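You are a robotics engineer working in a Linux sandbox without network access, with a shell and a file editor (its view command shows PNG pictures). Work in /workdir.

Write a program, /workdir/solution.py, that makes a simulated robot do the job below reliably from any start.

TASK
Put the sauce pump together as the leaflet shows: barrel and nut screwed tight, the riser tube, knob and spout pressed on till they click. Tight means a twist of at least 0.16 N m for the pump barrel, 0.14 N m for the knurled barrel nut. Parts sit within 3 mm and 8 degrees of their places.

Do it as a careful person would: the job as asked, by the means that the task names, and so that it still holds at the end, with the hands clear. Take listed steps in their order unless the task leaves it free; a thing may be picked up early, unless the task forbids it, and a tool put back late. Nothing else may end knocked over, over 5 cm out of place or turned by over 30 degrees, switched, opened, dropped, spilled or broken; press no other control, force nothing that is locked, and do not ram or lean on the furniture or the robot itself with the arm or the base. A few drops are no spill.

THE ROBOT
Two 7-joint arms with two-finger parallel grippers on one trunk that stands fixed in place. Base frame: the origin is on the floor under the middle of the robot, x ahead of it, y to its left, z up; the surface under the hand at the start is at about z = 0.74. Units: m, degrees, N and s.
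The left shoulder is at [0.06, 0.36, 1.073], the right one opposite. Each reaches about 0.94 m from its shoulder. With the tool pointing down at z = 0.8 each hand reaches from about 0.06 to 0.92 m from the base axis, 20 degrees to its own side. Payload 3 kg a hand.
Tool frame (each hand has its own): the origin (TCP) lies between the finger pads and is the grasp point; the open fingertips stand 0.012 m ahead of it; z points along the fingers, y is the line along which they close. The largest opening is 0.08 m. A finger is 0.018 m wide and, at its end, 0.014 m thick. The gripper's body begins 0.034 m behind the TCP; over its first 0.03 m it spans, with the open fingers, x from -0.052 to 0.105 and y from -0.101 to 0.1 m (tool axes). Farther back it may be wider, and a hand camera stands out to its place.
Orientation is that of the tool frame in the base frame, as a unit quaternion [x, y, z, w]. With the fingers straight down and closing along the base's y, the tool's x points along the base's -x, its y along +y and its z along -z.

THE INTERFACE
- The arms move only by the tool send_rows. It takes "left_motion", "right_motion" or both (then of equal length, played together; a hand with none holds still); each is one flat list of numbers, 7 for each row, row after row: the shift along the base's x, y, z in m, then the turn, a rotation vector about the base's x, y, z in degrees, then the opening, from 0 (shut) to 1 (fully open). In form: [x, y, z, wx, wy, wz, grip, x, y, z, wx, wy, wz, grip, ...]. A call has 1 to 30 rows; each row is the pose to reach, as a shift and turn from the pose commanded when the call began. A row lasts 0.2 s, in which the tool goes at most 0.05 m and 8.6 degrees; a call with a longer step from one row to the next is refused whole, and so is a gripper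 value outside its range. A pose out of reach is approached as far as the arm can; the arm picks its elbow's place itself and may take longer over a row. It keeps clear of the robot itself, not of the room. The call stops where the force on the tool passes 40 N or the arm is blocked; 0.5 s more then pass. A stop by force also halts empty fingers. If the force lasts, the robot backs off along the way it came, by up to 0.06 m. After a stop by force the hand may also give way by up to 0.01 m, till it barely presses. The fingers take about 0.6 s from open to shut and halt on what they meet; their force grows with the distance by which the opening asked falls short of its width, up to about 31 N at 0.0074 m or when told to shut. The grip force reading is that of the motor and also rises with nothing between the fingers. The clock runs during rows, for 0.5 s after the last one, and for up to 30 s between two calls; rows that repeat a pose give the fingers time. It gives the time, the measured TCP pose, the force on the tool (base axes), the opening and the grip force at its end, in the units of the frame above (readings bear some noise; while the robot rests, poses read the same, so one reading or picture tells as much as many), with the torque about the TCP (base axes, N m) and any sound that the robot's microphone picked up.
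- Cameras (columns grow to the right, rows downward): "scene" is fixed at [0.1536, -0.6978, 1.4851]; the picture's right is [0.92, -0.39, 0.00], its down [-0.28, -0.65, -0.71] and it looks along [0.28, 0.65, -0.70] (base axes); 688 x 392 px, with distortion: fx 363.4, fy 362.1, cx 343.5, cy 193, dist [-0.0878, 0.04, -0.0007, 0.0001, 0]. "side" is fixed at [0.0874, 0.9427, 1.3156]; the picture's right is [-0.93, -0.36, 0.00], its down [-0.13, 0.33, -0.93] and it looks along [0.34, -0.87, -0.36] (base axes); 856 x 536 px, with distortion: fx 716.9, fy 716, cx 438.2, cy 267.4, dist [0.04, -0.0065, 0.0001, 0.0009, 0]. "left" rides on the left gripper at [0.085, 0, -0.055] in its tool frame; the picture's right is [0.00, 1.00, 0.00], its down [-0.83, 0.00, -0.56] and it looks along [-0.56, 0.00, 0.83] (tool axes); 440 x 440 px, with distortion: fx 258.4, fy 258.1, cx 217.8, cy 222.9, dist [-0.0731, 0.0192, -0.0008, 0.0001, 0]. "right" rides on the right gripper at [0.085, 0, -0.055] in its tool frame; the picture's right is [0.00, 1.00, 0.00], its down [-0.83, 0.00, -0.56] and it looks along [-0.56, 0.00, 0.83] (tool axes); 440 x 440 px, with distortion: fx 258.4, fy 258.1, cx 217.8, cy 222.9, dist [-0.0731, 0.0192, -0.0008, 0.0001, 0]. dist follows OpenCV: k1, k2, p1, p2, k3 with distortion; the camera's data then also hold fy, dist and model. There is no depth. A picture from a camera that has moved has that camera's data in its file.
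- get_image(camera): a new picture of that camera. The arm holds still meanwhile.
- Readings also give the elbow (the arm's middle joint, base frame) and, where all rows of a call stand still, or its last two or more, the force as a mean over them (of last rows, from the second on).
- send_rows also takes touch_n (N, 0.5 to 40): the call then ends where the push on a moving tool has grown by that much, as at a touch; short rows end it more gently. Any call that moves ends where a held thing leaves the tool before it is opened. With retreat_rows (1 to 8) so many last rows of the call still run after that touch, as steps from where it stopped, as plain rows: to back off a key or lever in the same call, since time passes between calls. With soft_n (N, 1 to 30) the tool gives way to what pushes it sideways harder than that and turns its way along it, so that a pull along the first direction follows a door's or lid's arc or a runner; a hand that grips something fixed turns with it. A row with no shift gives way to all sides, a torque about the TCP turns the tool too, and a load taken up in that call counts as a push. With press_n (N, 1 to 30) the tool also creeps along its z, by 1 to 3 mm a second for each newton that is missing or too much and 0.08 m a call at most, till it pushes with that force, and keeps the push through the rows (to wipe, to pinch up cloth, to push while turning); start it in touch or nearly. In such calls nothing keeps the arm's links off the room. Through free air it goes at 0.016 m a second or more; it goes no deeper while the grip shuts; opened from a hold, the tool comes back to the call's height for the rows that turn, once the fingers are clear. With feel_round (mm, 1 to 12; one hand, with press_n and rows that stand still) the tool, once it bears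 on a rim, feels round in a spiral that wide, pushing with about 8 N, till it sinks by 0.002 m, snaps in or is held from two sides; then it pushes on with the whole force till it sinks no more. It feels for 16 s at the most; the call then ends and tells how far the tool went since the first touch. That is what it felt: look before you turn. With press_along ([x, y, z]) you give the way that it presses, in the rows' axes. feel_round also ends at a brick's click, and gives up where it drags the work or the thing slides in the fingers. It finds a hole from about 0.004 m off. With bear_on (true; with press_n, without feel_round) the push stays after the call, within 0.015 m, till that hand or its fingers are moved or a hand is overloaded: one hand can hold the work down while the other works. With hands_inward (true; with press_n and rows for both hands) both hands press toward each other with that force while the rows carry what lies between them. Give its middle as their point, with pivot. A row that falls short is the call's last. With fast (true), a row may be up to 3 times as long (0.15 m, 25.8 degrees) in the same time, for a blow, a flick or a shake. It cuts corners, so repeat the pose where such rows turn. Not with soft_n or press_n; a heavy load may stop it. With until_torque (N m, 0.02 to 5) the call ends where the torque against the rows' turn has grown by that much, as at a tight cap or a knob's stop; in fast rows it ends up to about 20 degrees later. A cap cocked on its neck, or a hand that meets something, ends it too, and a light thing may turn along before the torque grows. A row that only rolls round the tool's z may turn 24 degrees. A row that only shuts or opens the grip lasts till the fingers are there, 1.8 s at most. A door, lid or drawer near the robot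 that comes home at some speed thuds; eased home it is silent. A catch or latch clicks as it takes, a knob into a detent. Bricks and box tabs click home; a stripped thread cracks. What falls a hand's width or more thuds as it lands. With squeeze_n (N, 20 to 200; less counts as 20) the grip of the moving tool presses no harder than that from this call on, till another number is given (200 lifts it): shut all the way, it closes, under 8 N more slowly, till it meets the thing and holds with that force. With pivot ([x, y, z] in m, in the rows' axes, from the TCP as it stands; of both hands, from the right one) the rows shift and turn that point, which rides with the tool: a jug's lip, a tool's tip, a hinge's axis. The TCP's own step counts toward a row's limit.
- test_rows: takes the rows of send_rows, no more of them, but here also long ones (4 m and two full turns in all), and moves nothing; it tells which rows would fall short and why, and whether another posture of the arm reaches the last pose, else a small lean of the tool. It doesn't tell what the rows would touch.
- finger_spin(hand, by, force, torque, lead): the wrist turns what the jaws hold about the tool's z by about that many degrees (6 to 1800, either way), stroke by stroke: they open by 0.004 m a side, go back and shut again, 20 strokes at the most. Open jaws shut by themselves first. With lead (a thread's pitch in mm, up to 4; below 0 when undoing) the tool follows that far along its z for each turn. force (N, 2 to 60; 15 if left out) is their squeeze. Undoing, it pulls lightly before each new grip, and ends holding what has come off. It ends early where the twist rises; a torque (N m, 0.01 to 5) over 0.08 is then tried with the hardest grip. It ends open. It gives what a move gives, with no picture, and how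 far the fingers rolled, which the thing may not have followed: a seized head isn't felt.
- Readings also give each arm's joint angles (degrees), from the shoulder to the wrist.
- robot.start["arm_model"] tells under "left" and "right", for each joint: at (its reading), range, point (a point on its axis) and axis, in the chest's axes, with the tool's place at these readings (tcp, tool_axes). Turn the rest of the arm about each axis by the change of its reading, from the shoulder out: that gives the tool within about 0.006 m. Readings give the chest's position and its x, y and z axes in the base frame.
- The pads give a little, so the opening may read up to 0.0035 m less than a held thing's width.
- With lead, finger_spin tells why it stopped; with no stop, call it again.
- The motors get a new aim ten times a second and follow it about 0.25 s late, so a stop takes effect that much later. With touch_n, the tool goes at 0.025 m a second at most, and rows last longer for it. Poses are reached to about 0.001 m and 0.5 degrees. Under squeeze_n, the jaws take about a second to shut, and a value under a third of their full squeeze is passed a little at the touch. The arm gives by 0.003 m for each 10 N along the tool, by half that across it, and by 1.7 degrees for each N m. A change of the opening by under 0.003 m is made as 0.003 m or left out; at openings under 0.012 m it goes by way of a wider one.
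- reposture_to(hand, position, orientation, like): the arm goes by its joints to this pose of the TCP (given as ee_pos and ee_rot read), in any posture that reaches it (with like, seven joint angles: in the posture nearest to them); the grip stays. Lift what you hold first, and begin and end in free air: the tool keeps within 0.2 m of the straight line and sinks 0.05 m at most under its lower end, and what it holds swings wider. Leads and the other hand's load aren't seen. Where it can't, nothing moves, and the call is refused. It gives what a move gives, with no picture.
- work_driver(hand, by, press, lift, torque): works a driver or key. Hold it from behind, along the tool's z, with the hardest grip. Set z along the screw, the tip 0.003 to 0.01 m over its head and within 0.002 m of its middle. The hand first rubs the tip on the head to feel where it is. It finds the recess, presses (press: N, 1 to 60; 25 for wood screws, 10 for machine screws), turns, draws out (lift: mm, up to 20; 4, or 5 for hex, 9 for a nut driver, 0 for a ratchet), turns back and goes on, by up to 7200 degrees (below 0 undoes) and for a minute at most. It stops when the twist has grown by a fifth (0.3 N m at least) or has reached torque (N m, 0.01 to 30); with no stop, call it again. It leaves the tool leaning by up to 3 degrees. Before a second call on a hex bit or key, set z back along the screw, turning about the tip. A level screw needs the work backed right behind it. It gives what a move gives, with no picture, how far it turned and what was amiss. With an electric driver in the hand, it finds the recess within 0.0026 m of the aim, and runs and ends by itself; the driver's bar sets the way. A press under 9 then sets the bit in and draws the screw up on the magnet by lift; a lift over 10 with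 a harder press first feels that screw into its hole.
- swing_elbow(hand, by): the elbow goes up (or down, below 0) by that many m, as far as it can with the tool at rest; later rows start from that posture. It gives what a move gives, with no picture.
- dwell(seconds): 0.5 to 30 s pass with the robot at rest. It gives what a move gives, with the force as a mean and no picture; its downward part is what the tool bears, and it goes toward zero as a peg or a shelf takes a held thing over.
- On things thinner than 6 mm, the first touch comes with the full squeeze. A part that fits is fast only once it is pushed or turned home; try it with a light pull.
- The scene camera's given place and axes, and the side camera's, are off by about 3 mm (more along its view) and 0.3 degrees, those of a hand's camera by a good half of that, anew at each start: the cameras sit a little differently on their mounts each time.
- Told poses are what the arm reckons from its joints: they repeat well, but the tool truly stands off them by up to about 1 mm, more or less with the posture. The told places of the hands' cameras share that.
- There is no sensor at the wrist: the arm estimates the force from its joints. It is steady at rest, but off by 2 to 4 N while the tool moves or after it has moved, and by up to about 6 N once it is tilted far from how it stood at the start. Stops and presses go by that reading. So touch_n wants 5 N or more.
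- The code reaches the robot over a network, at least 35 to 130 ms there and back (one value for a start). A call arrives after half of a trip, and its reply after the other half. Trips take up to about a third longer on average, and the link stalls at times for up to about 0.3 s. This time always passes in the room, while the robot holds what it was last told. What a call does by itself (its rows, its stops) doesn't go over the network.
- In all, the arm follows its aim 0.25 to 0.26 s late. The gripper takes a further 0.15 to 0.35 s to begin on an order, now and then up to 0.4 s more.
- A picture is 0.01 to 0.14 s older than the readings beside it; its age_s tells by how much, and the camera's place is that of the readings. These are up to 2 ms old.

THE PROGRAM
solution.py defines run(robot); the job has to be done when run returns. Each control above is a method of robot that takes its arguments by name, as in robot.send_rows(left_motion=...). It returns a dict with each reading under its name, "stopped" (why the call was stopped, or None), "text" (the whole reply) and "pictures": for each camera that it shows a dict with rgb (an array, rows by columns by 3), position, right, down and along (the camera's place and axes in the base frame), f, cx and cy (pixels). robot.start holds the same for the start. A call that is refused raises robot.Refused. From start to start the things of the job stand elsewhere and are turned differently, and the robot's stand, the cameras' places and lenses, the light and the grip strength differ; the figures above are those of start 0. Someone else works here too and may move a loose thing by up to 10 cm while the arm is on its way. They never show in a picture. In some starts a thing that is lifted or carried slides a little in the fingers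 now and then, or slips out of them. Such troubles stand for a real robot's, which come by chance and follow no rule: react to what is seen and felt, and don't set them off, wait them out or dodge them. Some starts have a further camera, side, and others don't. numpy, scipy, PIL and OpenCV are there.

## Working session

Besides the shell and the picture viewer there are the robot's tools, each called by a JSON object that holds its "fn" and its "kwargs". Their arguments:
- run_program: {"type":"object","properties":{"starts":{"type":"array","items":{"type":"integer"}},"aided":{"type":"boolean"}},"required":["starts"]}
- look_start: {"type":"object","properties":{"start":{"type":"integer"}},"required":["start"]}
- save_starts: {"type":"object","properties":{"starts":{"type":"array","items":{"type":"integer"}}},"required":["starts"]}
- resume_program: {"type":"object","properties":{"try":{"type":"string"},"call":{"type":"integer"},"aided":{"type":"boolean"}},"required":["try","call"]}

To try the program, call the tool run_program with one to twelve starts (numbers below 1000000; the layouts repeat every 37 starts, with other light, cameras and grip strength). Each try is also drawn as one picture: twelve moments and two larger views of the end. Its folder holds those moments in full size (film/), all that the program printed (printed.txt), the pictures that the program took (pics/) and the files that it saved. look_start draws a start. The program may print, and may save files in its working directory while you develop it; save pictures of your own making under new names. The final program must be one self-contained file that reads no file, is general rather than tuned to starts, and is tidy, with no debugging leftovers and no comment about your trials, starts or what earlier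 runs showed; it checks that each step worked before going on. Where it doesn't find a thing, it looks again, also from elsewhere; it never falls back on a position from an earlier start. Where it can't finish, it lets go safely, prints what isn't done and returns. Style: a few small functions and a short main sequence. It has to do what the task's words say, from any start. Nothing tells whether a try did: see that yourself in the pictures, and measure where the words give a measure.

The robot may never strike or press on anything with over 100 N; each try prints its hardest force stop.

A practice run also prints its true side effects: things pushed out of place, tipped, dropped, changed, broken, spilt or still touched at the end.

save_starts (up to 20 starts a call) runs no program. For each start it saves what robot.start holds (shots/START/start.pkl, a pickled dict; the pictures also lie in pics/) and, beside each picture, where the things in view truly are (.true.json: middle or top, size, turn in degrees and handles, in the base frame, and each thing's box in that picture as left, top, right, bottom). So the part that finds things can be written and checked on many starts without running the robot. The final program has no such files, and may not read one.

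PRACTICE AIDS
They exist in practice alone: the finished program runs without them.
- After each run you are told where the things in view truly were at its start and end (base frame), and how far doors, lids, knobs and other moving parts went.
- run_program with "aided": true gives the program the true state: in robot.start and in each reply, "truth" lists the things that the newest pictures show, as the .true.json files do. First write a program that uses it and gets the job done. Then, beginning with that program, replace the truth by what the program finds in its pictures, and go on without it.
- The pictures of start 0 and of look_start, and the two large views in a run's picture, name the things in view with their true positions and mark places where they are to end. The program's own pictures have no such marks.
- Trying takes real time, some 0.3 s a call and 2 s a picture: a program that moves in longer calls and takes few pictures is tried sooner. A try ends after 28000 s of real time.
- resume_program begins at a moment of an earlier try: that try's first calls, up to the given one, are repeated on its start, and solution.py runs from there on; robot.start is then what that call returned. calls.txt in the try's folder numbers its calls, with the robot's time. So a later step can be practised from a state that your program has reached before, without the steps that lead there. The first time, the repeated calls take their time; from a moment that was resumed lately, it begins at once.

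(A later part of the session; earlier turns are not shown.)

View /workdir/v.png

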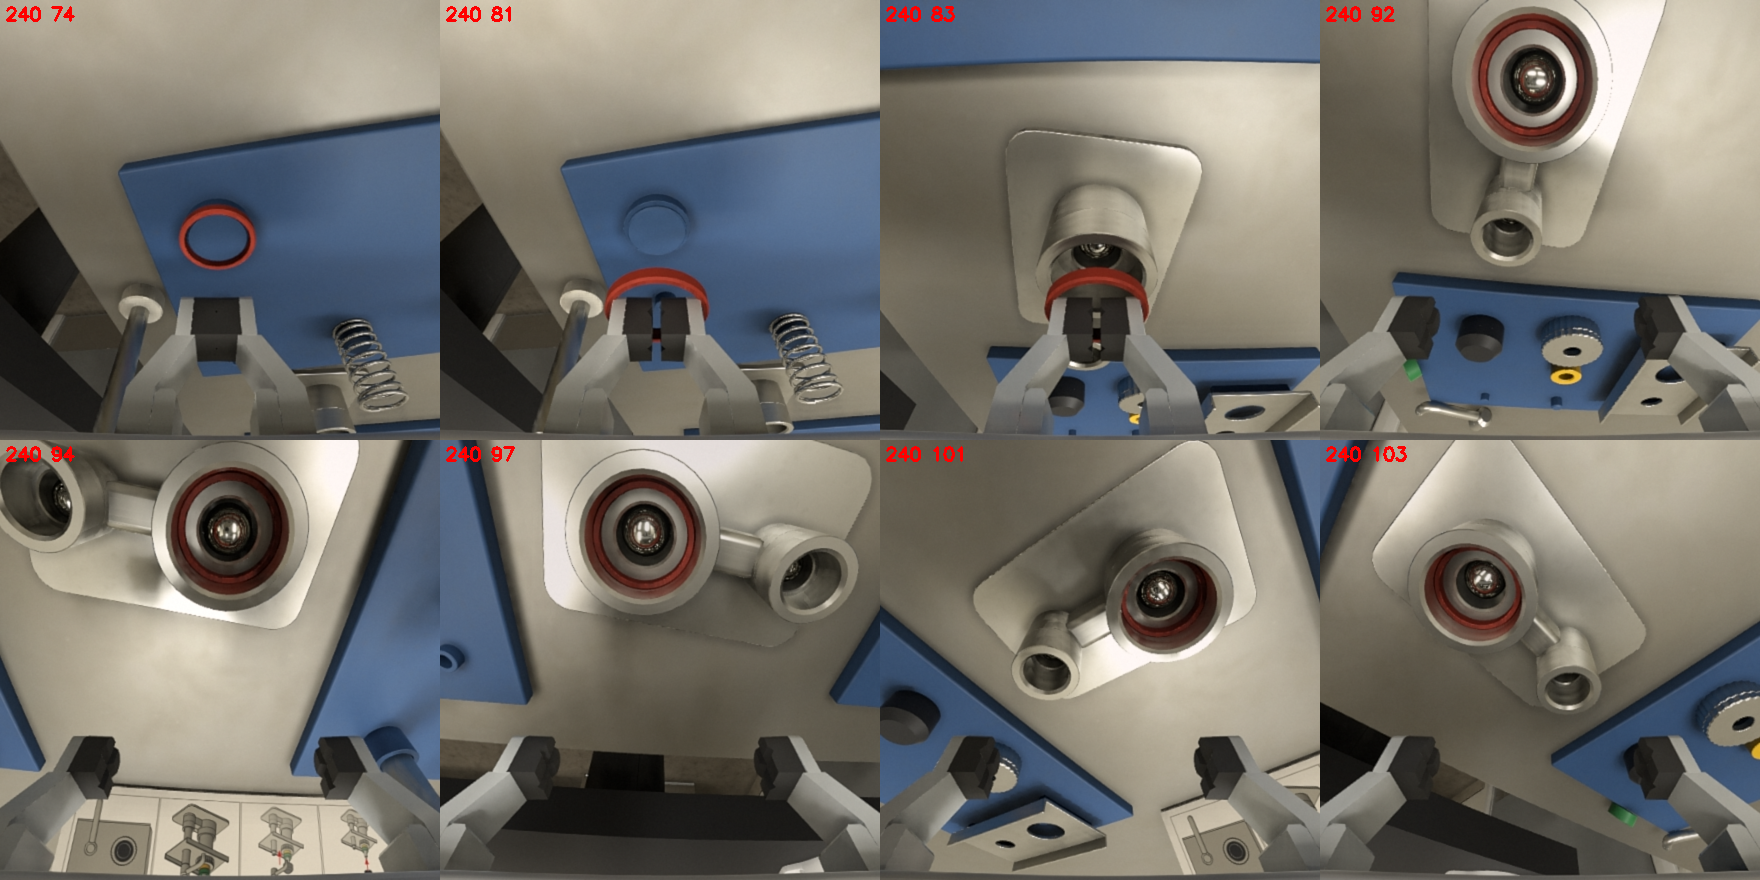

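```bash
cd /workdir; cat src/10_solids.py src/30_vision.py
```

```text
# ---------------------------------------------------------------- solids
# An edge is a row of point, tangent and bulge. A crease has no bulge; the flank of something
# round lies on its axis and is seen that far to the side of it.

def circle(radius, z, centre=(0, 0), spacing=2 * MM):
    a = np.linspace(0, 2 * np.pi, max(10, int(2 * np.pi * radius / spacing)), endpoint=False)
    c, s = np.cos(a), np.sin(a)
    return np.c_[centre[0] + radius * c, centre[1] + radius * s, z + 0 * a, -s, c, 0 * a, 0 * a]


def segment(a, b, spacing=2 * MM):
    a, b = np.asarray(a, float), np.asarray(b, float)
    count = max(1, int(np.linalg.norm(b - a) / spacing))
    share = (np.arange(count)[:, None] + 0.5) / count
    return np.c_[a + share * (b - a), np.tile(unit(b - a), (count, 1)), np.zeros(count)]


def flanks(axis, radius):
    """The two edges of something round about that axis."""
    return np.vstack([np.c_[axis[:, :6], np.broadcast_to(side * radius, len(axis))] for side in (1, -1)])


def carry_edges(pose, edges):
    return np.c_[carry(pose, edges[:, :3]), edges[:, 3:6] @ pose[:3, :3].T, edges[:, 6]]


def within_planes(start, way, low, high):
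    """The stretch of each ray that lies between two planes."""
    way = np.where(abs(way) < 1e-9, 1e-9, way)
    a, b = (low - start) / way, (high - start) / way
    return np.minimum(a, b), np.maximum(a, b)


def within_cylinder(start, way, radius):
    """The stretch of each ray that lies in an upright, endless cylinder."""
    a = (way ** 2).sum(1) + 1e-12
    middle = -(start * way).sum(1) / a
    half = np.sqrt(np.maximum(middle ** 2 - ((start ** 2).sum(1) - radius ** 2) / a, 0))
    return middle - half, middle + half


class Solid:
    """A box or cylinder with upright holes, in its own frame. Subclasses take millimetres."""
    frame, holes, radius, edges = np.eye(4), (), None, np.zeros((0, 7))

    def at(self, x=0, y=0, z=0, turned=np.eye(4)):
        self.frame = shift(x * MM, y * MM, z * MM) @ turned
        return self

    def moved(self, pose):
        twin = copy.copy(self)
        twin.frame = pose @ self.frame
        return twin

    def hides(self, start, way, reach):
        """Which rays pass through the material."""
        inset = 0.25 * MM
        near, far = within_planes(start, way, self.low + inset, self.high - inset)
        near, far = np.maximum(near.max(1), 0), np.minimum(far.min(1), reach)
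        if self.radius:
            enter, leave = within_cylinder(start[:, :2], way[:, :2], self.radius - inset)
            near, far = np.maximum(near, enter), np.minimum(far, leave)
        length = far - near
        for x, y, r in self.holes:
            enter, leave = within_cylinder(start[:, :2] - (x, y), way[:, :2], r + inset)
            length = length - np.maximum(np.minimum(far, leave) - np.maximum(near, enter), 0)
        return length > 1e-5

    def distance(self, points):
        """Distance from the material, below zero inside it."""
        gap = np.maximum(self.low - points, points - self.high)
        if self.radius:
            gap = np.c_[np.hypot(points[:, 0], points[:, 1]) - self.high[0], gap[:, 2]]
        for x, y, r in self.holes:
            gap[:, 0] = np.maximum(gap[:, 0], r - np.hypot(points[:, 0] - x, points[:, 1] - y))
        return np.linalg.norm(np.maximum(gap, 0), axis=1) + np.minimum(gap.max(1), 0)

    def outline(self, eye, up):
        """The edges where that eye sees them, but for flanks that face the ground and merge with it."""
        points, tangents, bulge = self.edges[:, :3], self.edges[:, 3:6], self.edges[:, 6:]
        aside = np.cross(tangents, eye - points)
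        ratio = np.clip(bulge / (np.linalg.norm(aside, axis=1, keepdims=True) + 1e-9), -1, 1)
        aside = unit(aside)
        out = bulge * (aside * np.sqrt(1 - ratio ** 2) + ratio * np.cross(aside, tangents))
        return np.c_[points + out, tangents, 0 * bulge][(abs(ratio[:, 0]) < 1) & (out @ up > -0.15 * abs(bulge[:, 0]) - 0.9 * MM)]

    def skin(self, spacing):
        """Points all over the surface."""
        axes = [np.linspace(a, b, int(np.ceil((b - a) / spacing)) + 1) for a, b in zip(self.low, self.high)]
        grid = np.stack(np.meshgrid(*axes), -1).reshape(-1, 3)
        points = grid[((grid == self.low) | (grid == self.high)).any(1)]
        if self.radius:
            points[:, :2] /= np.maximum(np.hypot(*points[:, :2].T) / self.high[0], 1)[:, None]
        return carry(self.frame, points[Solid.distance(self, points) < 0.1 * MM])


class Box(Solid):
    def __init__(self, low, high, holes=(), corner=0, spacing=2, drawn=True):
        self.low, self.high, self.holes = np.array(low) * MM, np.array(high) * MM, np.array(holes) * MM
        self.corners = np.array(list(itertools.product(*zip(self.low, self.high))))
        edges = [circle(r, z, (x, y)) for x, y, r in self.holes for z in (self.low[2], self.high[2])]
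        for axis, i, j in itertools.product(range(2 if corner else 3), range(2), range(2)) if drawn else ():
            a, b = (np.where(np.roll([end, i, j], axis), self.high, self.low) for end in (0, 1))
            edges.append(segment(a + np.eye(3)[axis] * corner * MM, b - np.eye(3)[axis] * corner * MM, spacing * MM))
        self.edges = np.vstack([self.edges, *edges])


class Plate(Box):
    """A box that other things may lie on."""


class Tube(Solid):
    """A cylinder or cone from z0 to z1; rims tells which of its ends show as edges."""

    def __init__(self, radius, z0, z1, bore=0, top=None, rims=(0, 1)):
        radii, ends = np.array([radius, top or radius]) * MM, np.array([z0, z1]) * MM
        self.radius, self.holes = radii.min(), [(0, 0, bore * MM)] if bore else ()
        self.low, self.high = np.r_[-radii.max(), -radii.max(), ends[0]], np.r_[radii.max(), radii.max(), ends[1]]
        self.corners = np.vstack([circle(r, z)[:, :3] for r, z in zip(radii, ends)])
        axis = segment(UP * ends[0], UP * ends[1])
        sides = [] if top else [flanks(axis, self.radius)]
        self.edges = np.vstack(sides + [circle(r, ends[i]) for i in rims for r in (radii[i], bore * MM) if r])


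def pipe(a, b, radius, rims=()):
    """A rod between two points."""
    way = np.subtract(b, a)
    return Tube(radius, 0, np.linalg.norm(way), rims=rims).at(*a, swing(UP, way))


class Ball(Tube):
    """A mirror ball. Its rim mirrors the ground; what shows is the mirrored room, like a smaller ball a little higher up."""

    def __init__(self, radius):
        super().__init__(radius, 0, 2 * radius)
        self.edges = circle(self.radius, 1.3 * self.radius)
        self.edges[:, :2], self.edges[:, 6] = 0, 0.77 * self.radius

    def hides(self, start, way, reach):
        return np.zeros(len(start), bool)

    def distance(self, points):
        return np.linalg.norm(points - UP * self.radius, axis=1) - self.radius

    def outline(self, eye, up):
        centre = self.edges[0, :3]
        return carry_edges(shift(*centre) @ swing(UP, eye - centre), circle(self.edges[0, 6], 0, spacing=MM))


class Coil(Tube):
    def __init__(self, radius, wire, height, turns):
        super().__init__(radius, 0, height, radius - 2 * wire)
        a, middle = np.linspace(0, 2 * np.pi * turns, 20 * turns), (radius - wire) * MM
        path = np.c_[middle * np.cos(a), middle * np.sin(a), np.linspace(wire, height - wire, len(a)) * MM]
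        windings = [np.c_[path, unit(np.gradient(path, axis=0)), 0 * a], circle(middle, path[0, 2]), circle(middle, path[-1, 2])]
        self.edges = flanks(np.vstack(windings), wire * MM)

    def hides(self, start, way, reach):
        return np.zeros(len(start), bool)


class Drawing(Plate):
    """A plate that is known by the lines on it rather than by its own edges."""

    def __init__(self, low, high, lines, spacing):
        super().__init__(low, high, drawn=False)
        self.edges = np.vstack([segment(np.array(a) * MM, np.array(b) * MM, spacing * MM) for a, b in lines])


def hidden(points, eye, bodies):
    """Which points the bodies, as (solids, pose) pairs, hide from the eye."""
    reach = np.linalg.norm(eye - points, axis=1)
    way, covered = (eye - points) / reach[:, None], np.zeros(len(points), bool)
    for solids, pose in bodies:
        for solid in solids:
            back = inverse(pose @ solid.frame)
            covered |= solid.hides(carry(back, points), way @ back[:3, :3].T, reach)
    return covered


def gaps(points, bodies):
    """How far each point is from the nearest of the bodies."""
    nearest = np.ones(len(points))
    for solids, pose in bodies:
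        for solid in solids:
            local = carry(inverse(pose @ solid.frame), points)
            near = ((local > solid.low - 0.03) & (local < solid.high + 0.03)).all(1)
            if near.any():
                nearest[near] = np.minimum(nearest[near], solid.distance(local[near]))
    return np.minimum(nearest, 0.03)


def least_gaps(points, poses, bodies):
    """For each pose of the points, how near the nearest of them is to the bodies."""
    poses = np.reshape(poses, (-1, 4, 4))
    carried = (poses[:, :3, :3] @ points.T + poses[:, :3, 3:]).transpose(0, 2, 1)
    return gaps(carried.reshape(-1, 3), bodies).reshape(carried.shape[:2]).min(1)


def plates_of(bodies, wanted=True):
    """The bodies with only their plates, or without them."""
    return [([solid], pose) for solids, pose in bodies for solid in solids if isinstance(solid, Plate) == wanted]


def outline_of(solids, pose, eye):
    frames = [pose @ solid.frame for solid in solids]
    return np.vstack([carry_edges(frame, solid.outline(carry(inverse(frame), eye), frame[2, :3])) for solid, frame in zip(solids, frames)])


def skin_of(solids, spacing):
    return np.vstack([solid.skin(spacing) for solid in solids])


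def sparse(points, count):
    """So many of the points, as far from each other as can be."""
    chosen, distance = [], np.linalg.norm(points - points.mean(0), axis=1)
    for _ in range(count):
        chosen.append(points[distance.argmax()])
        distance = np.minimum(distance if len(chosen) > 1 else 1, np.linalg.norm(points - chosen[-1], axis=1))
    return np.array(chosen)


def corners_of(solids):
    return np.vstack([carry(solid.frame, solid.corners) for solid in solids])


def middle_of(solids):
    corners = corners_of(solids)
    return (corners.min(0) + corners.max(0)) / 2


def top_of(solids, pose):
    return carry(pose, corners_of(solids))[:, 2].max()


def above_table(solids, pose):
    """The pose, raised by as much as it sinks into the table."""
    return shift(z=max(0, TABLE_Z - carry(pose, corners_of(solids))[:, 2].min())) @ pose


# ---------------------------------------------------------------- seeing

FINE = (2, 2, 1.5, 1, 1, 0.7)
COARSE = (8, 6, 4, 3, 2, 1.5, 1, 1, 0.7)


def edge_points(image):
    """Sub-pixel places, normals and strengths of a colour picture's edges."""
    smooth = cv2.GaussianBlur(np.sqrt(image + 20) * 22, (0, 0), 0.8)
    gx, gy = (cv2.Scharr(smooth, cv2.CV_32F, dx, 1 - dx) / 32 for dx in (1, 0))
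    a, b = (gx * gx - gy * gy).mean(2), 2 * (gx * gy).mean(2)
    strength, direction = np.sqrt(np.hypot(a, b)), np.arctan2(b, a) / 2
    nx, ny = np.cos(direction), np.sin(direction)
    v, u = np.indices(strength.shape, np.float32)
    ahead, behind = (cv2.remap(strength, u + s * nx, v + s * ny, cv2.INTER_CUBIC) for s in (1, -1))
    floor = max(1.2, 3 * np.percentile(strength, 35))
    peak = (strength > floor) & (strength >= ahead) & (strength > behind)
    offset = (ahead - behind)[peak] / (2 * (2 * strength - ahead - behind)[peak])
    normals = np.c_[nx[peak], ny[peak]]
    return np.c_[u[peak], v[peak]] + offset[:, None] * normals, normals, np.minimum(strength[peak] / (2 * floor), 1)


def doubled(normals):
    """Directions with twice the angle, so that opposite ones are alike."""
    return np.stack([normals[..., 0] ** 2 - normals[..., 1] ** 2, 2 * normals[..., 0] * normals[..., 1]], -1)


class Picture:
    """An undistorted picture with its edges and the camera's pose; blockers are bodies in its way."""
    TWIST = 3.0

    def __init__(self, data, pose, blockers=()):
        self.pose, self.blockers = pose, list(blockers)
        self.focal, self.centre = data["f"], np.array([data["cx"], data["cy"]])
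        lens = np.array([[data["f"], 0, data["cx"]], [0, data.get("fy", data["f"]), data["cy"]], [0, 0, 1]])
        ideal = np.array([[data["f"], 0, data["cx"]], [0, data["f"], data["cy"]], [0, 0, 1]])
        self.size = np.array(data["rgb"].shape[1::-1])
        maps = cv2.initUndistortRectifyMap(lens, np.array(data.get("dist", np.zeros(5)), float), None, ideal, tuple(self.size), cv2.CV_32FC1)
        self.image = cv2.remap(data["rgb"].astype(np.float32), *maps, cv2.INTER_CUBIC, borderMode=cv2.BORDER_REPLICATE).clip(0, 255)
        self.points, self.normals, self.strengths = edge_points(self.image)
        self.tree = cKDTree(np.c_[self.points, self.TWIST * doubled(self.normals)])

    def project(self, points):
        local = carry(inverse(self.pose), points)
        return self.focal * local[..., :2] / np.maximum(local[..., 2:], 1e-3) + self.centre

    def shows(self, pixels, margin=3):
        return ((pixels > margin) & (pixels < self.size - 1 - margin)).all(-1)

    def sample(self, layer, points):
        """What a layer over the picture holds where the points are seen, and which of them are in the picture."""
        pixels = self.project(points)
        u, v = np.clip(pixels.round(), 0, self.size - 1).astype(int).T
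        return layer[v, u], self.shows(pixels)

    def draw(self, edges):
        """Pixels and picture normals of edges."""
        pixels = self.project(edges[:, :3])
        along = unit(self.project(edges[:, :3] + 1e-4 * edges[:, 3:6]) - pixels)
        return pixels, along[:, ::-1] * (1, -1)

    def edges_of(self, solids, pose, others=()):
        """The edges of a body that this picture should show."""
        eye = self.pose[:3, 3]
        edges = outline_of(solids, pose, eye)
        edges = edges[self.shows(self.project(edges[:, :3]))]
        return edges[~hidden(edges[:, :3], eye, [(solids, pose), *self.blockers, *others])]

    def cover(self, bodies):
        """The pixels that bodies take up."""
        mask = np.zeros(self.size[::-1], np.uint8)
        for solids, pose in bodies:
            for solid in solids:
                points = carry(pose, solid.skin(10 * MM))
                pixels = self.project(points[carry(inverse(self.pose), points)[:, 2] > 0.02])
                if len(pixels) > 2:
                    cv2.fillConvexPoly(mask, cv2.convexHull(pixels.round().astype(np.int32)), 1)
        return mask

    def colour(self, name):
        """The pixels of that colour, with the bright, pale parts of the picture taken as white."""
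        image = cv2.GaussianBlur(self.image, (0, 0), 1) + 4
        pale = image[image[..., 2] < 1.15 * image[..., 0]]
        r, g, b = cv2.split(image / np.median(pale[pale.sum(1) >= np.percentile(pale.sum(1), 65)], 0))
        return {"blue": (b > 1.18 * g) & (b > 1.3 * r), "red": (r > 1.2 * g) & (b > 0.85 * g), "yellow": (b < 0.78 * g) & (r > 0.9 * g) & (g > 0.45),
                "green": (r < 0.85 * g) & (b < g), "black": (b < 1.3 * r) & (r < 1.15 * g) & (r + g + b < 1.6)}[name]

    def match(self, edges, reach):
        """For each model edge: its normal, how far along it the nearest like edge lies, and a weight."""
        pixels, normals = self.draw(edges)
        _, nearest = self.tree.query(np.c_[pixels, self.TWIST * doubled(normals)])
        offset = self.points[nearest] - pixels
        across = (offset * normals).sum(1)
        aside = np.maximum(np.sqrt(np.maximum((offset ** 2).sum(1) - across ** 2, 0)) - 1, 0)
        skew = 1 - (self.normals[nearest] * normals).sum(1) ** 2
        weight = self.strengths[nearest] * np.exp(-(across ** 2 + aside ** 2) / (2 * reach ** 2) - skew / 0.1)
        return normals, across, weight

    def points_along(self, edges):
        """The indices of the picture's edge points that run along these edges."""
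        pixels, normals = self.draw(edges)
        reach = 1.5 + 3 * MM * self.focal / np.linalg.norm(edges[:, :3] - self.pose[:3, 3], axis=1)
        near = self.tree.query_ball_point(np.c_[pixels, self.TWIST * doubled(normals)], reach)
        return [index for normal, indices in zip(normals, near) for index in indices if abs(self.normals[index] @ normal) > 0.97]

    def slopes(self, points, normals):
        """Pixels along the normal for each metre that a point moves."""
        local = carry(inverse(self.pose), points)
        depth = local[:, 2:]
        return self.focal / depth * np.c_[normals, -(normals * local[:, :2]).sum(1, keepdims=True) / depth] @ self.pose[:3, :3].T


def nudge(step):
    return shift(*step[:3]) @ turn(*np.degrees(step[3:]))


def leeway(sideways, up, tilt, spin):
    """How far a pose may be off, from millimetres and degrees."""
    return np.r_[np.array([sideways, sideways, up]) * MM, np.radians([tilt, tilt, spin])]


def fit(solids, guess, pictures, slack, others=(), reaches=FINE, pivot=None):
    """Moves a model till its edges lie on those of the pictures; gives the pose and the share of edges that do.
    The slack is that of the model's middle, or else of the pivot, a frame in the model, along the pivot's axes."""
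    pivot = shift(*carry(guess, middle_of(solids))) if pivot is None else guess @ pivot
    axes = np.kron(np.eye(2), pivot[:3, :3])
    prior, pose, total = axes @ np.diag(slack ** -2) @ axes.T, guess, np.zeros(6)
    for index, reach in enumerate(reaches):
        if index % 3 == 0:
            own = [carry_edges(inverse(pose), picture.edges_of(solids, pose, others)) for picture in pictures]
        stiffness, pull, middle = prior, -prior @ total, pivot[:3, 3] + total[:3]
        for picture, edges in zip(pictures, own):
            edges = carry_edges(pose, edges)
            normals, across, weight = picture.match(edges, reach)
            slope = picture.slopes(edges[:, :3], normals)
            rows = np.c_[slope, np.cross(edges[:, :3] - middle, slope)]
            stiffness, pull = stiffness + 0.3 * (rows.T * weight) @ rows, pull + 0.3 * (rows.T * weight) @ across
        step = np.linalg.solve(stiffness, pull)
        pose, total = about(middle, nudge(step)) @ pose, total + step
    return pose, agreement(solids, pose, pictures, others)


def best_fit(solids, guesses, *arguments, favour=1.0, **options):
    """The best of the fits from several guesses; the share of the first one counts so many times."""
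    fits = [fit(solids, guess, *arguments, **options) for guess in guesses]
    return max(fits, key=lambda found: found[1] * (favour if found is fits[0] else 1), default=(None, 0))


def agreement(solids, pose, pictures, others=()):
    weights = [picture.match(picture.edges_of(solids, pose, others), 0.8)[2] for picture in pictures]
    return sum(map(sum, weights)) / (sum(map(len, weights)) + 10)
```

```bash
cd /workdir; cat src/35_search.py src/40_scene.py
```

```text
# ---------------------------------------------------------------- searching

def in_batches(function, poses):
    return np.concatenate([function(batch) for batch in np.array_split(poses, len(poses) // 1000 + 1)])


class Clues:
    """The edges of a picture that no known body accounts for, as a map of their distance for each direction."""
    DIRECTIONS, UNSEEN, STEPS_PER_PIXEL = 12, 0.08, 16

    def __init__(self, picture, parts, fixtures, colour=None):
        self.picture, self.plates, self.chances = picture, plates_of(parts + fixtures), {}
        self.unseen = grow(picture.cover(picture.blockers + plates_of(parts, False)), 2)
        self.unseen[[0, -1]] = self.unseen[:, [0, -1]] = True
        wanted = ~self.unseen & (grow(picture.colour(colour), 3) if colour else grow(~picture.colour("blue"), 2))
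        u, v = np.clip(picture.points.round(), 0, picture.size - 1).astype(int).T
        keep = wanted[v, u] & (picture.strengths > 0.6)
        for solids, pose in self.plates:
            keep[picture.points_along(picture.edges_of(solids, pose))] = False
        direction = np.arctan2(picture.normals[:, 1], picture.normals[:, 0]) / np.pi * self.DIRECTIONS
        gaps_by_direction = []
        for index in range(self.DIRECTIONS):
            alike = keep & (abs((direction - index + self.DIRECTIONS / 2) % self.DIRECTIONS - self.DIRECTIONS / 2) < 1.1)
            blank = np.ones(wanted.shape, np.uint8)
            blank[v[alike], u[alike]] = 0
            gaps_by_direction.append(cv2.distanceTransform(blank, cv2.DIST_L2, 3).clip(0, 1000))
        self.nearest = np.where(self.unseen, -1, np.min(gaps_by_direction, 0))
        self.gaps = np.array([np.where(self.unseen, 255, gap * self.STEPS_PER_PIXEL).clip(0, 255).astype(np.uint8) for gap in gaps_by_direction])

    def vote(self, places, radius):
        """For each place: whether an edge shows within the radius of it, and whether it is in view at all."""
        eye = self.picture.pose[:3, 3]
        gap, shown = self.picture.sample(self.nearest, places)
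        shown &= (gap >= 0) & ~hidden(places, eye, self.plates)
        return shown & (gap < 4 + radius * self.picture.focal / np.linalg.norm(places - eye, axis=1)), shown

    def rate(self, edges, poses, reach):
        """For each pose, how much nearer its edges lie to like ones of the picture than chance would have it."""
        nearness = np.exp(-(np.arange(256) / self.STEPS_PER_PIXEL / reach) ** 2 / 2)
        if reach not in self.chances:
            self.chances[reach] = np.where(self.unseen, -self.UNSEEN, 0.8 * cv2.blur(sum(nearness[gap] for gap in self.gaps) / self.DIRECTIONS, (9, 9)))
        picture, edges = self.picture, edges.astype(np.float32)
        local = (inverse(picture.pose) @ poses).astype(np.float32)
        x, y, z = (local[:, i, :3] @ edges[:, :3].T + local[:, i, 3:] for i in range(3))
        tx, ty, tz = (local[:, i, :3] @ edges[:, 3:6].T for i in range(3))
        z = np.maximum(z, np.float32(0.01))
        normal = np.arctan2(x * tz - tx * z, ty * z - y * tz)
        scale = np.float32(picture.focal) / z
        u, v = (np.clip(scale * (a + edges[:, 6] * b) + np.float32(c + 0.5), 0, int(n - 1)).astype(np.int32)
                for a, b, c, n in zip((x, y), (np.cos(normal), np.sin(normal)), picture.centre, picture.size))
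        direction = (normal * np.float32(self.DIRECTIONS / np.pi) + np.float32(self.DIRECTIONS + 0.5)).astype(np.int32) % self.DIRECTIONS
        return (nearness[self.gaps[direction, v, u]] - self.chances[reach][v, u]).mean(1)


def rating(clues, edges, poses, reach):
    return in_batches(lambda batch: sum(clue.rate(edges, batch, reach) for clue in clues), poses) / len(clues)


def grow(mask, pixels):
    return cv2.dilate(mask.astype(np.uint8), cv2.getStructuringElement(cv2.MORPH_ELLIPSE, (2 * pixels + 1,) * 2)) > 0


def grid_round(centre, span, step):
    steps = np.arange(-span, span, step)
    return np.stack(np.meshgrid(centre[0] + steps, centre[1] + steps, TABLE_Z), -1).reshape(-1, 3)


def poses_at(places, turns):
    """Poses from places and rotation vectors in radians."""
    poses = np.tile(np.eye(4), (len(places), 1, 1))
    poses[:, :3, :3], poses[:, :3, 3] = Rotation.from_rotvec(turns).as_matrix(), places
    return poses


def resting_poses(solids, rolls, levels, clues, centre, span, count):
    """Random poses in which a thing may rest round the centre, at places where the pictures show something."""
    corners, middle, grid = corners_of(solids), middle_of(solids), grid_round(centre, span, min(4 * MM, span / 20))
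    poses, places_by_height, count = [np.zeros((0, 4, 4))], {}, count // len(rolls) // len(levels)
    for roll, level in itertools.product(rolls, levels):
        resting = turn(*np.ravel(roll)) @ shift(*-middle)
        height = level * MM - carry(resting, corners)[:, 2].min()
        key = round(height / (6 * MM))
        if key not in places_by_height:
            votes, views = sum(np.array(clue.vote(grid + UP * height, np.ptp(corners, axis=0).min() / 2), int) for clue in clues)
            places_by_height[key] = grid[(votes >= 2) & (votes > 0.7 * views)]
        if len(places_by_height[key]):
            places = RANDOM.choice(places_by_height[key], count) + UP * height
            poses.append(poses_at(places, np.outer(RANDOM.uniform(0, 2 * np.pi, count), UP)) @ resting)
    return np.concatenate(poses)


def best_of(poses, scores, middle, count):
    """The best poses, with only a few of them alike."""
    order = np.argsort(-scores)[:50 * count]
    cells = np.c_[(poses[order, :2, :3] @ middle + poses[order, :2, 3]) / (20 * MM), 0.7 * poses[order, :3, 2]].round().astype(int)
    taken, chosen = collections.Counter(), []
    for index, cell in zip(order, map(tuple, cells)):
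        taken[cell] += 1
        if taken[cell] <= max(1, count // 25):
            chosen.append(index)
    return poses[chosen[:count]]


def unrest(skin, poses, supports, allowance):
    """For each pose, a cost for floating above its supports or sinking into them by more than so many millimetres."""
    return 0.03 * np.maximum(abs(in_batches(lambda batch: least_gaps(skin, batch, supports), poses)) / MM - allowance, 0)


def some_of(rows, count):
    return rows[np.linspace(0, len(rows) - 1, count).astype(int)]


def varied(poses, middle, slack, count):
    """So many random variations of each pose."""
    poses = np.repeat(poses @ shift(*middle), count, 0)
    steps = RANDOM.normal(0, slack, (len(poses), 6))
    poses[:, :3, :3] = Rotation.from_rotvec(steps[:, 3:]).as_matrix() @ poses[:, :3, :3]
    poses[:, :3, 3] += steps[:, :3]
    return poses @ shift(*-middle)


def sketch_of(solids):
    """The edges of a thing as seen from anywhere: flanks, which always show, count double."""
    edges = np.vstack([carry_edges(solid.frame, solid.edges) for solid in solids])
    return np.repeat(edges, 1 + (edges[:, 6] != 0), 0)


def breed(solids, poses, clues, slack, supports=()):
    """The likeliest few poses of a thing: the given ones are rated, and the better ones varied again and again."""
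    middle, edges = middle_of(solids), sketch_of(solids)
    skin = sparse(skin_of(solids, 3 * MM), 100)
    for reach, points, keep, spread in ((4, 24, 2000, 1), (3, 40, 800, 0.8), (3, 60, 400, 0.7), (2, 90, 200, 0.5), (1.5, 120, 100, 0.3), (1.5, 150, 6, 0)):
        scores = rating(clues, some_of(edges, points), poses, reach)
        if supports and len(poses):
            better = np.argsort(-scores)[:max(4 * keep, 1000)]
            poses, scores = poses[better], scores[better] - unrest(skin, poses[better], supports, reach)
        poses = best_of(poses, scores, middle, keep)
        if spread and len(poses):
            poses = np.concatenate([poses, varied(poses, middle, spread * slack, 9)])
    return poses


def blue_slabs(pictures):
    """Poses of the blue boards, from left to right."""
    grid = grid_round((0.6, 0), 0.7, 4 * MM) + UP * SLAB[1][2] * MM
    votes = sum(np.logical_and(*picture.sample(picture.colour("blue") & ~grow(picture.cover(picture.blockers), 2), grid)) * 1 for picture in pictures)
    side = round(np.sqrt(len(grid)))
    count, labels, stats, _ = cv2.connectedComponentsWithStats(cv2.morphologyEx((votes > 0).astype(np.uint8).reshape(side, side), cv2.MORPH_OPEN, np.ones((3, 3))))
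    slabs = []
    for label in 1 + np.argsort(-stats[1:, cv2.CC_STAT_AREA])[:2]:
        (x, y), (length, width), spin = cv2.minAreaRect(grid[labels.ravel() == label, :2].astype(np.float32))
        if min(length, width) > 0.15:
            slabs.append(shift(x, y, TABLE_Z) @ turn(z=(spin + (90 if length > width else 180)) % 180 - 90))
    return sorted(slabs, key=lambda pose: -pose[1, 3])


# ---------------------------------------------------------------- the scene

class Scene:
    """What is known to be where. Mounted parts are kept in the block's frame and count as a part of it.
    A trace is the point where a part was lost; decoys are points where something else was taken for it.
    Doubts count how often a hand went for a part in vain; wound tells how many degrees it has been screwed on."""

    def __init__(self):
        self.poses, self.mounted, self.traces = {}, {}, {}
        self.decoys, self.doubts, self.wound = collections.defaultdict(list), collections.Counter(), collections.Counter()

    def solids(self, name):
        extra = self.mounted if name == "block" else {}
        return SHAPES[name] + [solid.moved(pose) for part, pose in extra.items() if part not in SUNK for solid in SHAPES[part]]

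    def bodies(self, but=None):
        return [(self.solids(name), pose) for name, pose in self.poses.items() if name != but]

    def fixtures(self):
        return [(SHAPES[name], pose) for name, pose in self.poses.items() if name in FIXTURES]

    def supports(self, name):
        """What a thing may rest on."""
        return [(self.solids(key), pose) for key, pose in self.poses.items() if key in (*FIXTURES, "block") and key != name]

    def parts(self, but=None):
        return [(self.solids(name), pose) for name, pose in self.poses.items() if name != but and name not in FIXTURES]

    def screens(self, but=None):
        """What may hide a part: the other parts and the boards' pegs."""
        return self.parts(but) + plates_of(self.fixtures(), False)

    def clutter(self, name):
        """Where a part is not looked for: in the leaflet's print and, unless it is tall, beyond the table's edge."""
        printed = [(SHAPES["print"], self.poses["leaflet"])] if "leaflet" in self.poses else []
        return printed + [(SHAPES["void"], self.poses["table"])] * (name not in LONG)

    def last_known(self, name):
        """The point on the table over which a thing was last known to be, or None."""
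        return under(self.poses[name]) if name in self.poses else self.traces.get(name)

    def place(self, name):
        return self.poses["block"] @ shift(0, PLACES[name].y * MM, PLACES[name].z * MM)

    def level(self):
        """A height that is clear of all parts."""
        return max([TABLE_Z + 0.15] + [top_of(*body) for body in self.parts()]) + 0.025

    def find(self, name, pictures, centre, span):
        """The likeliest pose of a part within the span round the centre, and the share of its edges that show."""
        solids, slack = self.solids(name), slack_of(name)
        clues = [Clues(picture, self.parts(name) + self.clutter(name), self.fixtures(), COLOURS.get(name)) for picture in pictures]
        if len(clues) < 2:
            return None, 0
        levels = LEVELS + (LID_LEVEL,) * ("lid" in self.mounted and name != "block")
        seeds = resting_poses(solids, ROLLS[name], levels, clues, centre, span, 90000 if span > 0.1 else 20000)
        known = np.reshape(self.poses.get(name, []), (-1, 4, 4))
        if len(known):
            seeds = np.concatenate([seeds, varied(known, middle_of(solids), 1.5 * slack, 3000)])
        for decoy in self.decoys[name]:
            seeds = seeds[np.linalg.norm((seeds[:, :3] @ np.r_[middle_of(solids), 1] - decoy)[:, :2], axis=1) > 0.04 * (span > 0.1)]
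        pose, share = self.likeliest(name, [*known, *breed(solids, seeds, clues, slack, self.supports(name))], clues)
        if name == "spout" and share:
            for rolls in (range(0, 360, 30), range(-20, 21, 10)):
                pose, share = self.likeliest(name, spun(pose, SPOUT_PIPE, rolls), clues)
        if name == "lid" and share:
            pose, share = self.likeliest(name, spun(pose, shift(*middle_of(solids)), (0, 180)), clues)
        if name in LONG and share:
            hops = [shift(x * MM, y * MM) for x, y in itertools.product((0, 5, -5), repeat=2)]
            tips = [about(carry(pose, middle_of(solids)), turn(*np.cross(pose[:3, 2], UP) * degrees)) for degrees in (-12, -6, 6, 12)]
            pose, share = self.likeliest(name, [motion @ pose for motion in hops + tips], clues)
        return pose, share

    def likeliest(self, name, guesses, clues):
        """Fits each guess, and gives the one that agrees best with the pictures and with resting on something."""
        solids, found = self.solids(name), [self.refine(name, guess, [clue.picture for clue in clues]) for guess in guesses]
        if not found:
            return None, 0
        poses, shares = map(np.array, zip(*found))
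        scores = shares + rating(clues, sketch_of(solids), poses, 1.5)
        return found[np.argmax(scores - unrest(skin_of(solids, 3 * MM), poses, self.supports(name), 4))]

    def refine(self, name, guess, pictures, reaches=FINE):
        """Fits a part; one that stands nearly upright is taken to stand quite so."""
        solids, slack, screens = self.solids(name), slack_of(name) * (1, 1, 0.3, 0.5, 0.5, 1), self.screens(name)
        pose, share = fit(solids, guess, pictures, slack, screens, reaches)
        if name in ALIKE_AT_BOTH_ENDS and pose[2, 2] < 0:
            pose = pose @ about(middle_of(solids), DOWN)
        if 0.1 < angle(pose[:3, 2], UP) < 7:
            upright = about(carry(pose, middle_of(solids)), swing(pose[:3, 2], UP)) @ pose
            upright, upright_share = fit(solids, upright, pictures, slack * (1, 1, 1, 0.002, 0.002, 1), screens)
            if upright_share > 0.9 * share:
                return upright, upright_share
        return pose, share


def slack_of(name):
    """Steps in place and turn that move a thing's edges about equally far."""
    degrees = np.degrees(6 * MM / np.linalg.norm(np.ptp(corners_of(SHAPES[name]), axis=0)))
    on_table = name in ("block", "leaflet")
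    return leeway(3, 0.3 if on_table else 3, 0.01 if on_table or name in BALLS else degrees, degrees)


def find_leaflet(pictures, boards):
    """The leaflet stands behind the boards. Its grid also fits a column to either side, so that is tried too."""
    middle = np.mean([pose[:3, 3] for _, pose in boards], 0)
    places = middle + (0.25, 0, 0) + RANDOM.uniform(-0.25, 0.25, (100000, 3)) * (1, 1, 0)
    seeds = poses_at(places, np.outer(RANDOM.uniform(-0.5, 0.5, len(places)), UP))
    guesses = breed(SHAPES["leaflet"], seeds, [Clues(picture, boards, []) for picture in pictures], slack_of("leaflet"))
    guesses = [guess @ shift(y=columns * LEAFLET_COLUMN * MM) for guess in guesses for columns in (0, 1, -1)]
    return best_fit(SHAPES["leaflet"], guesses, pictures, slack_of("leaflet"))
```

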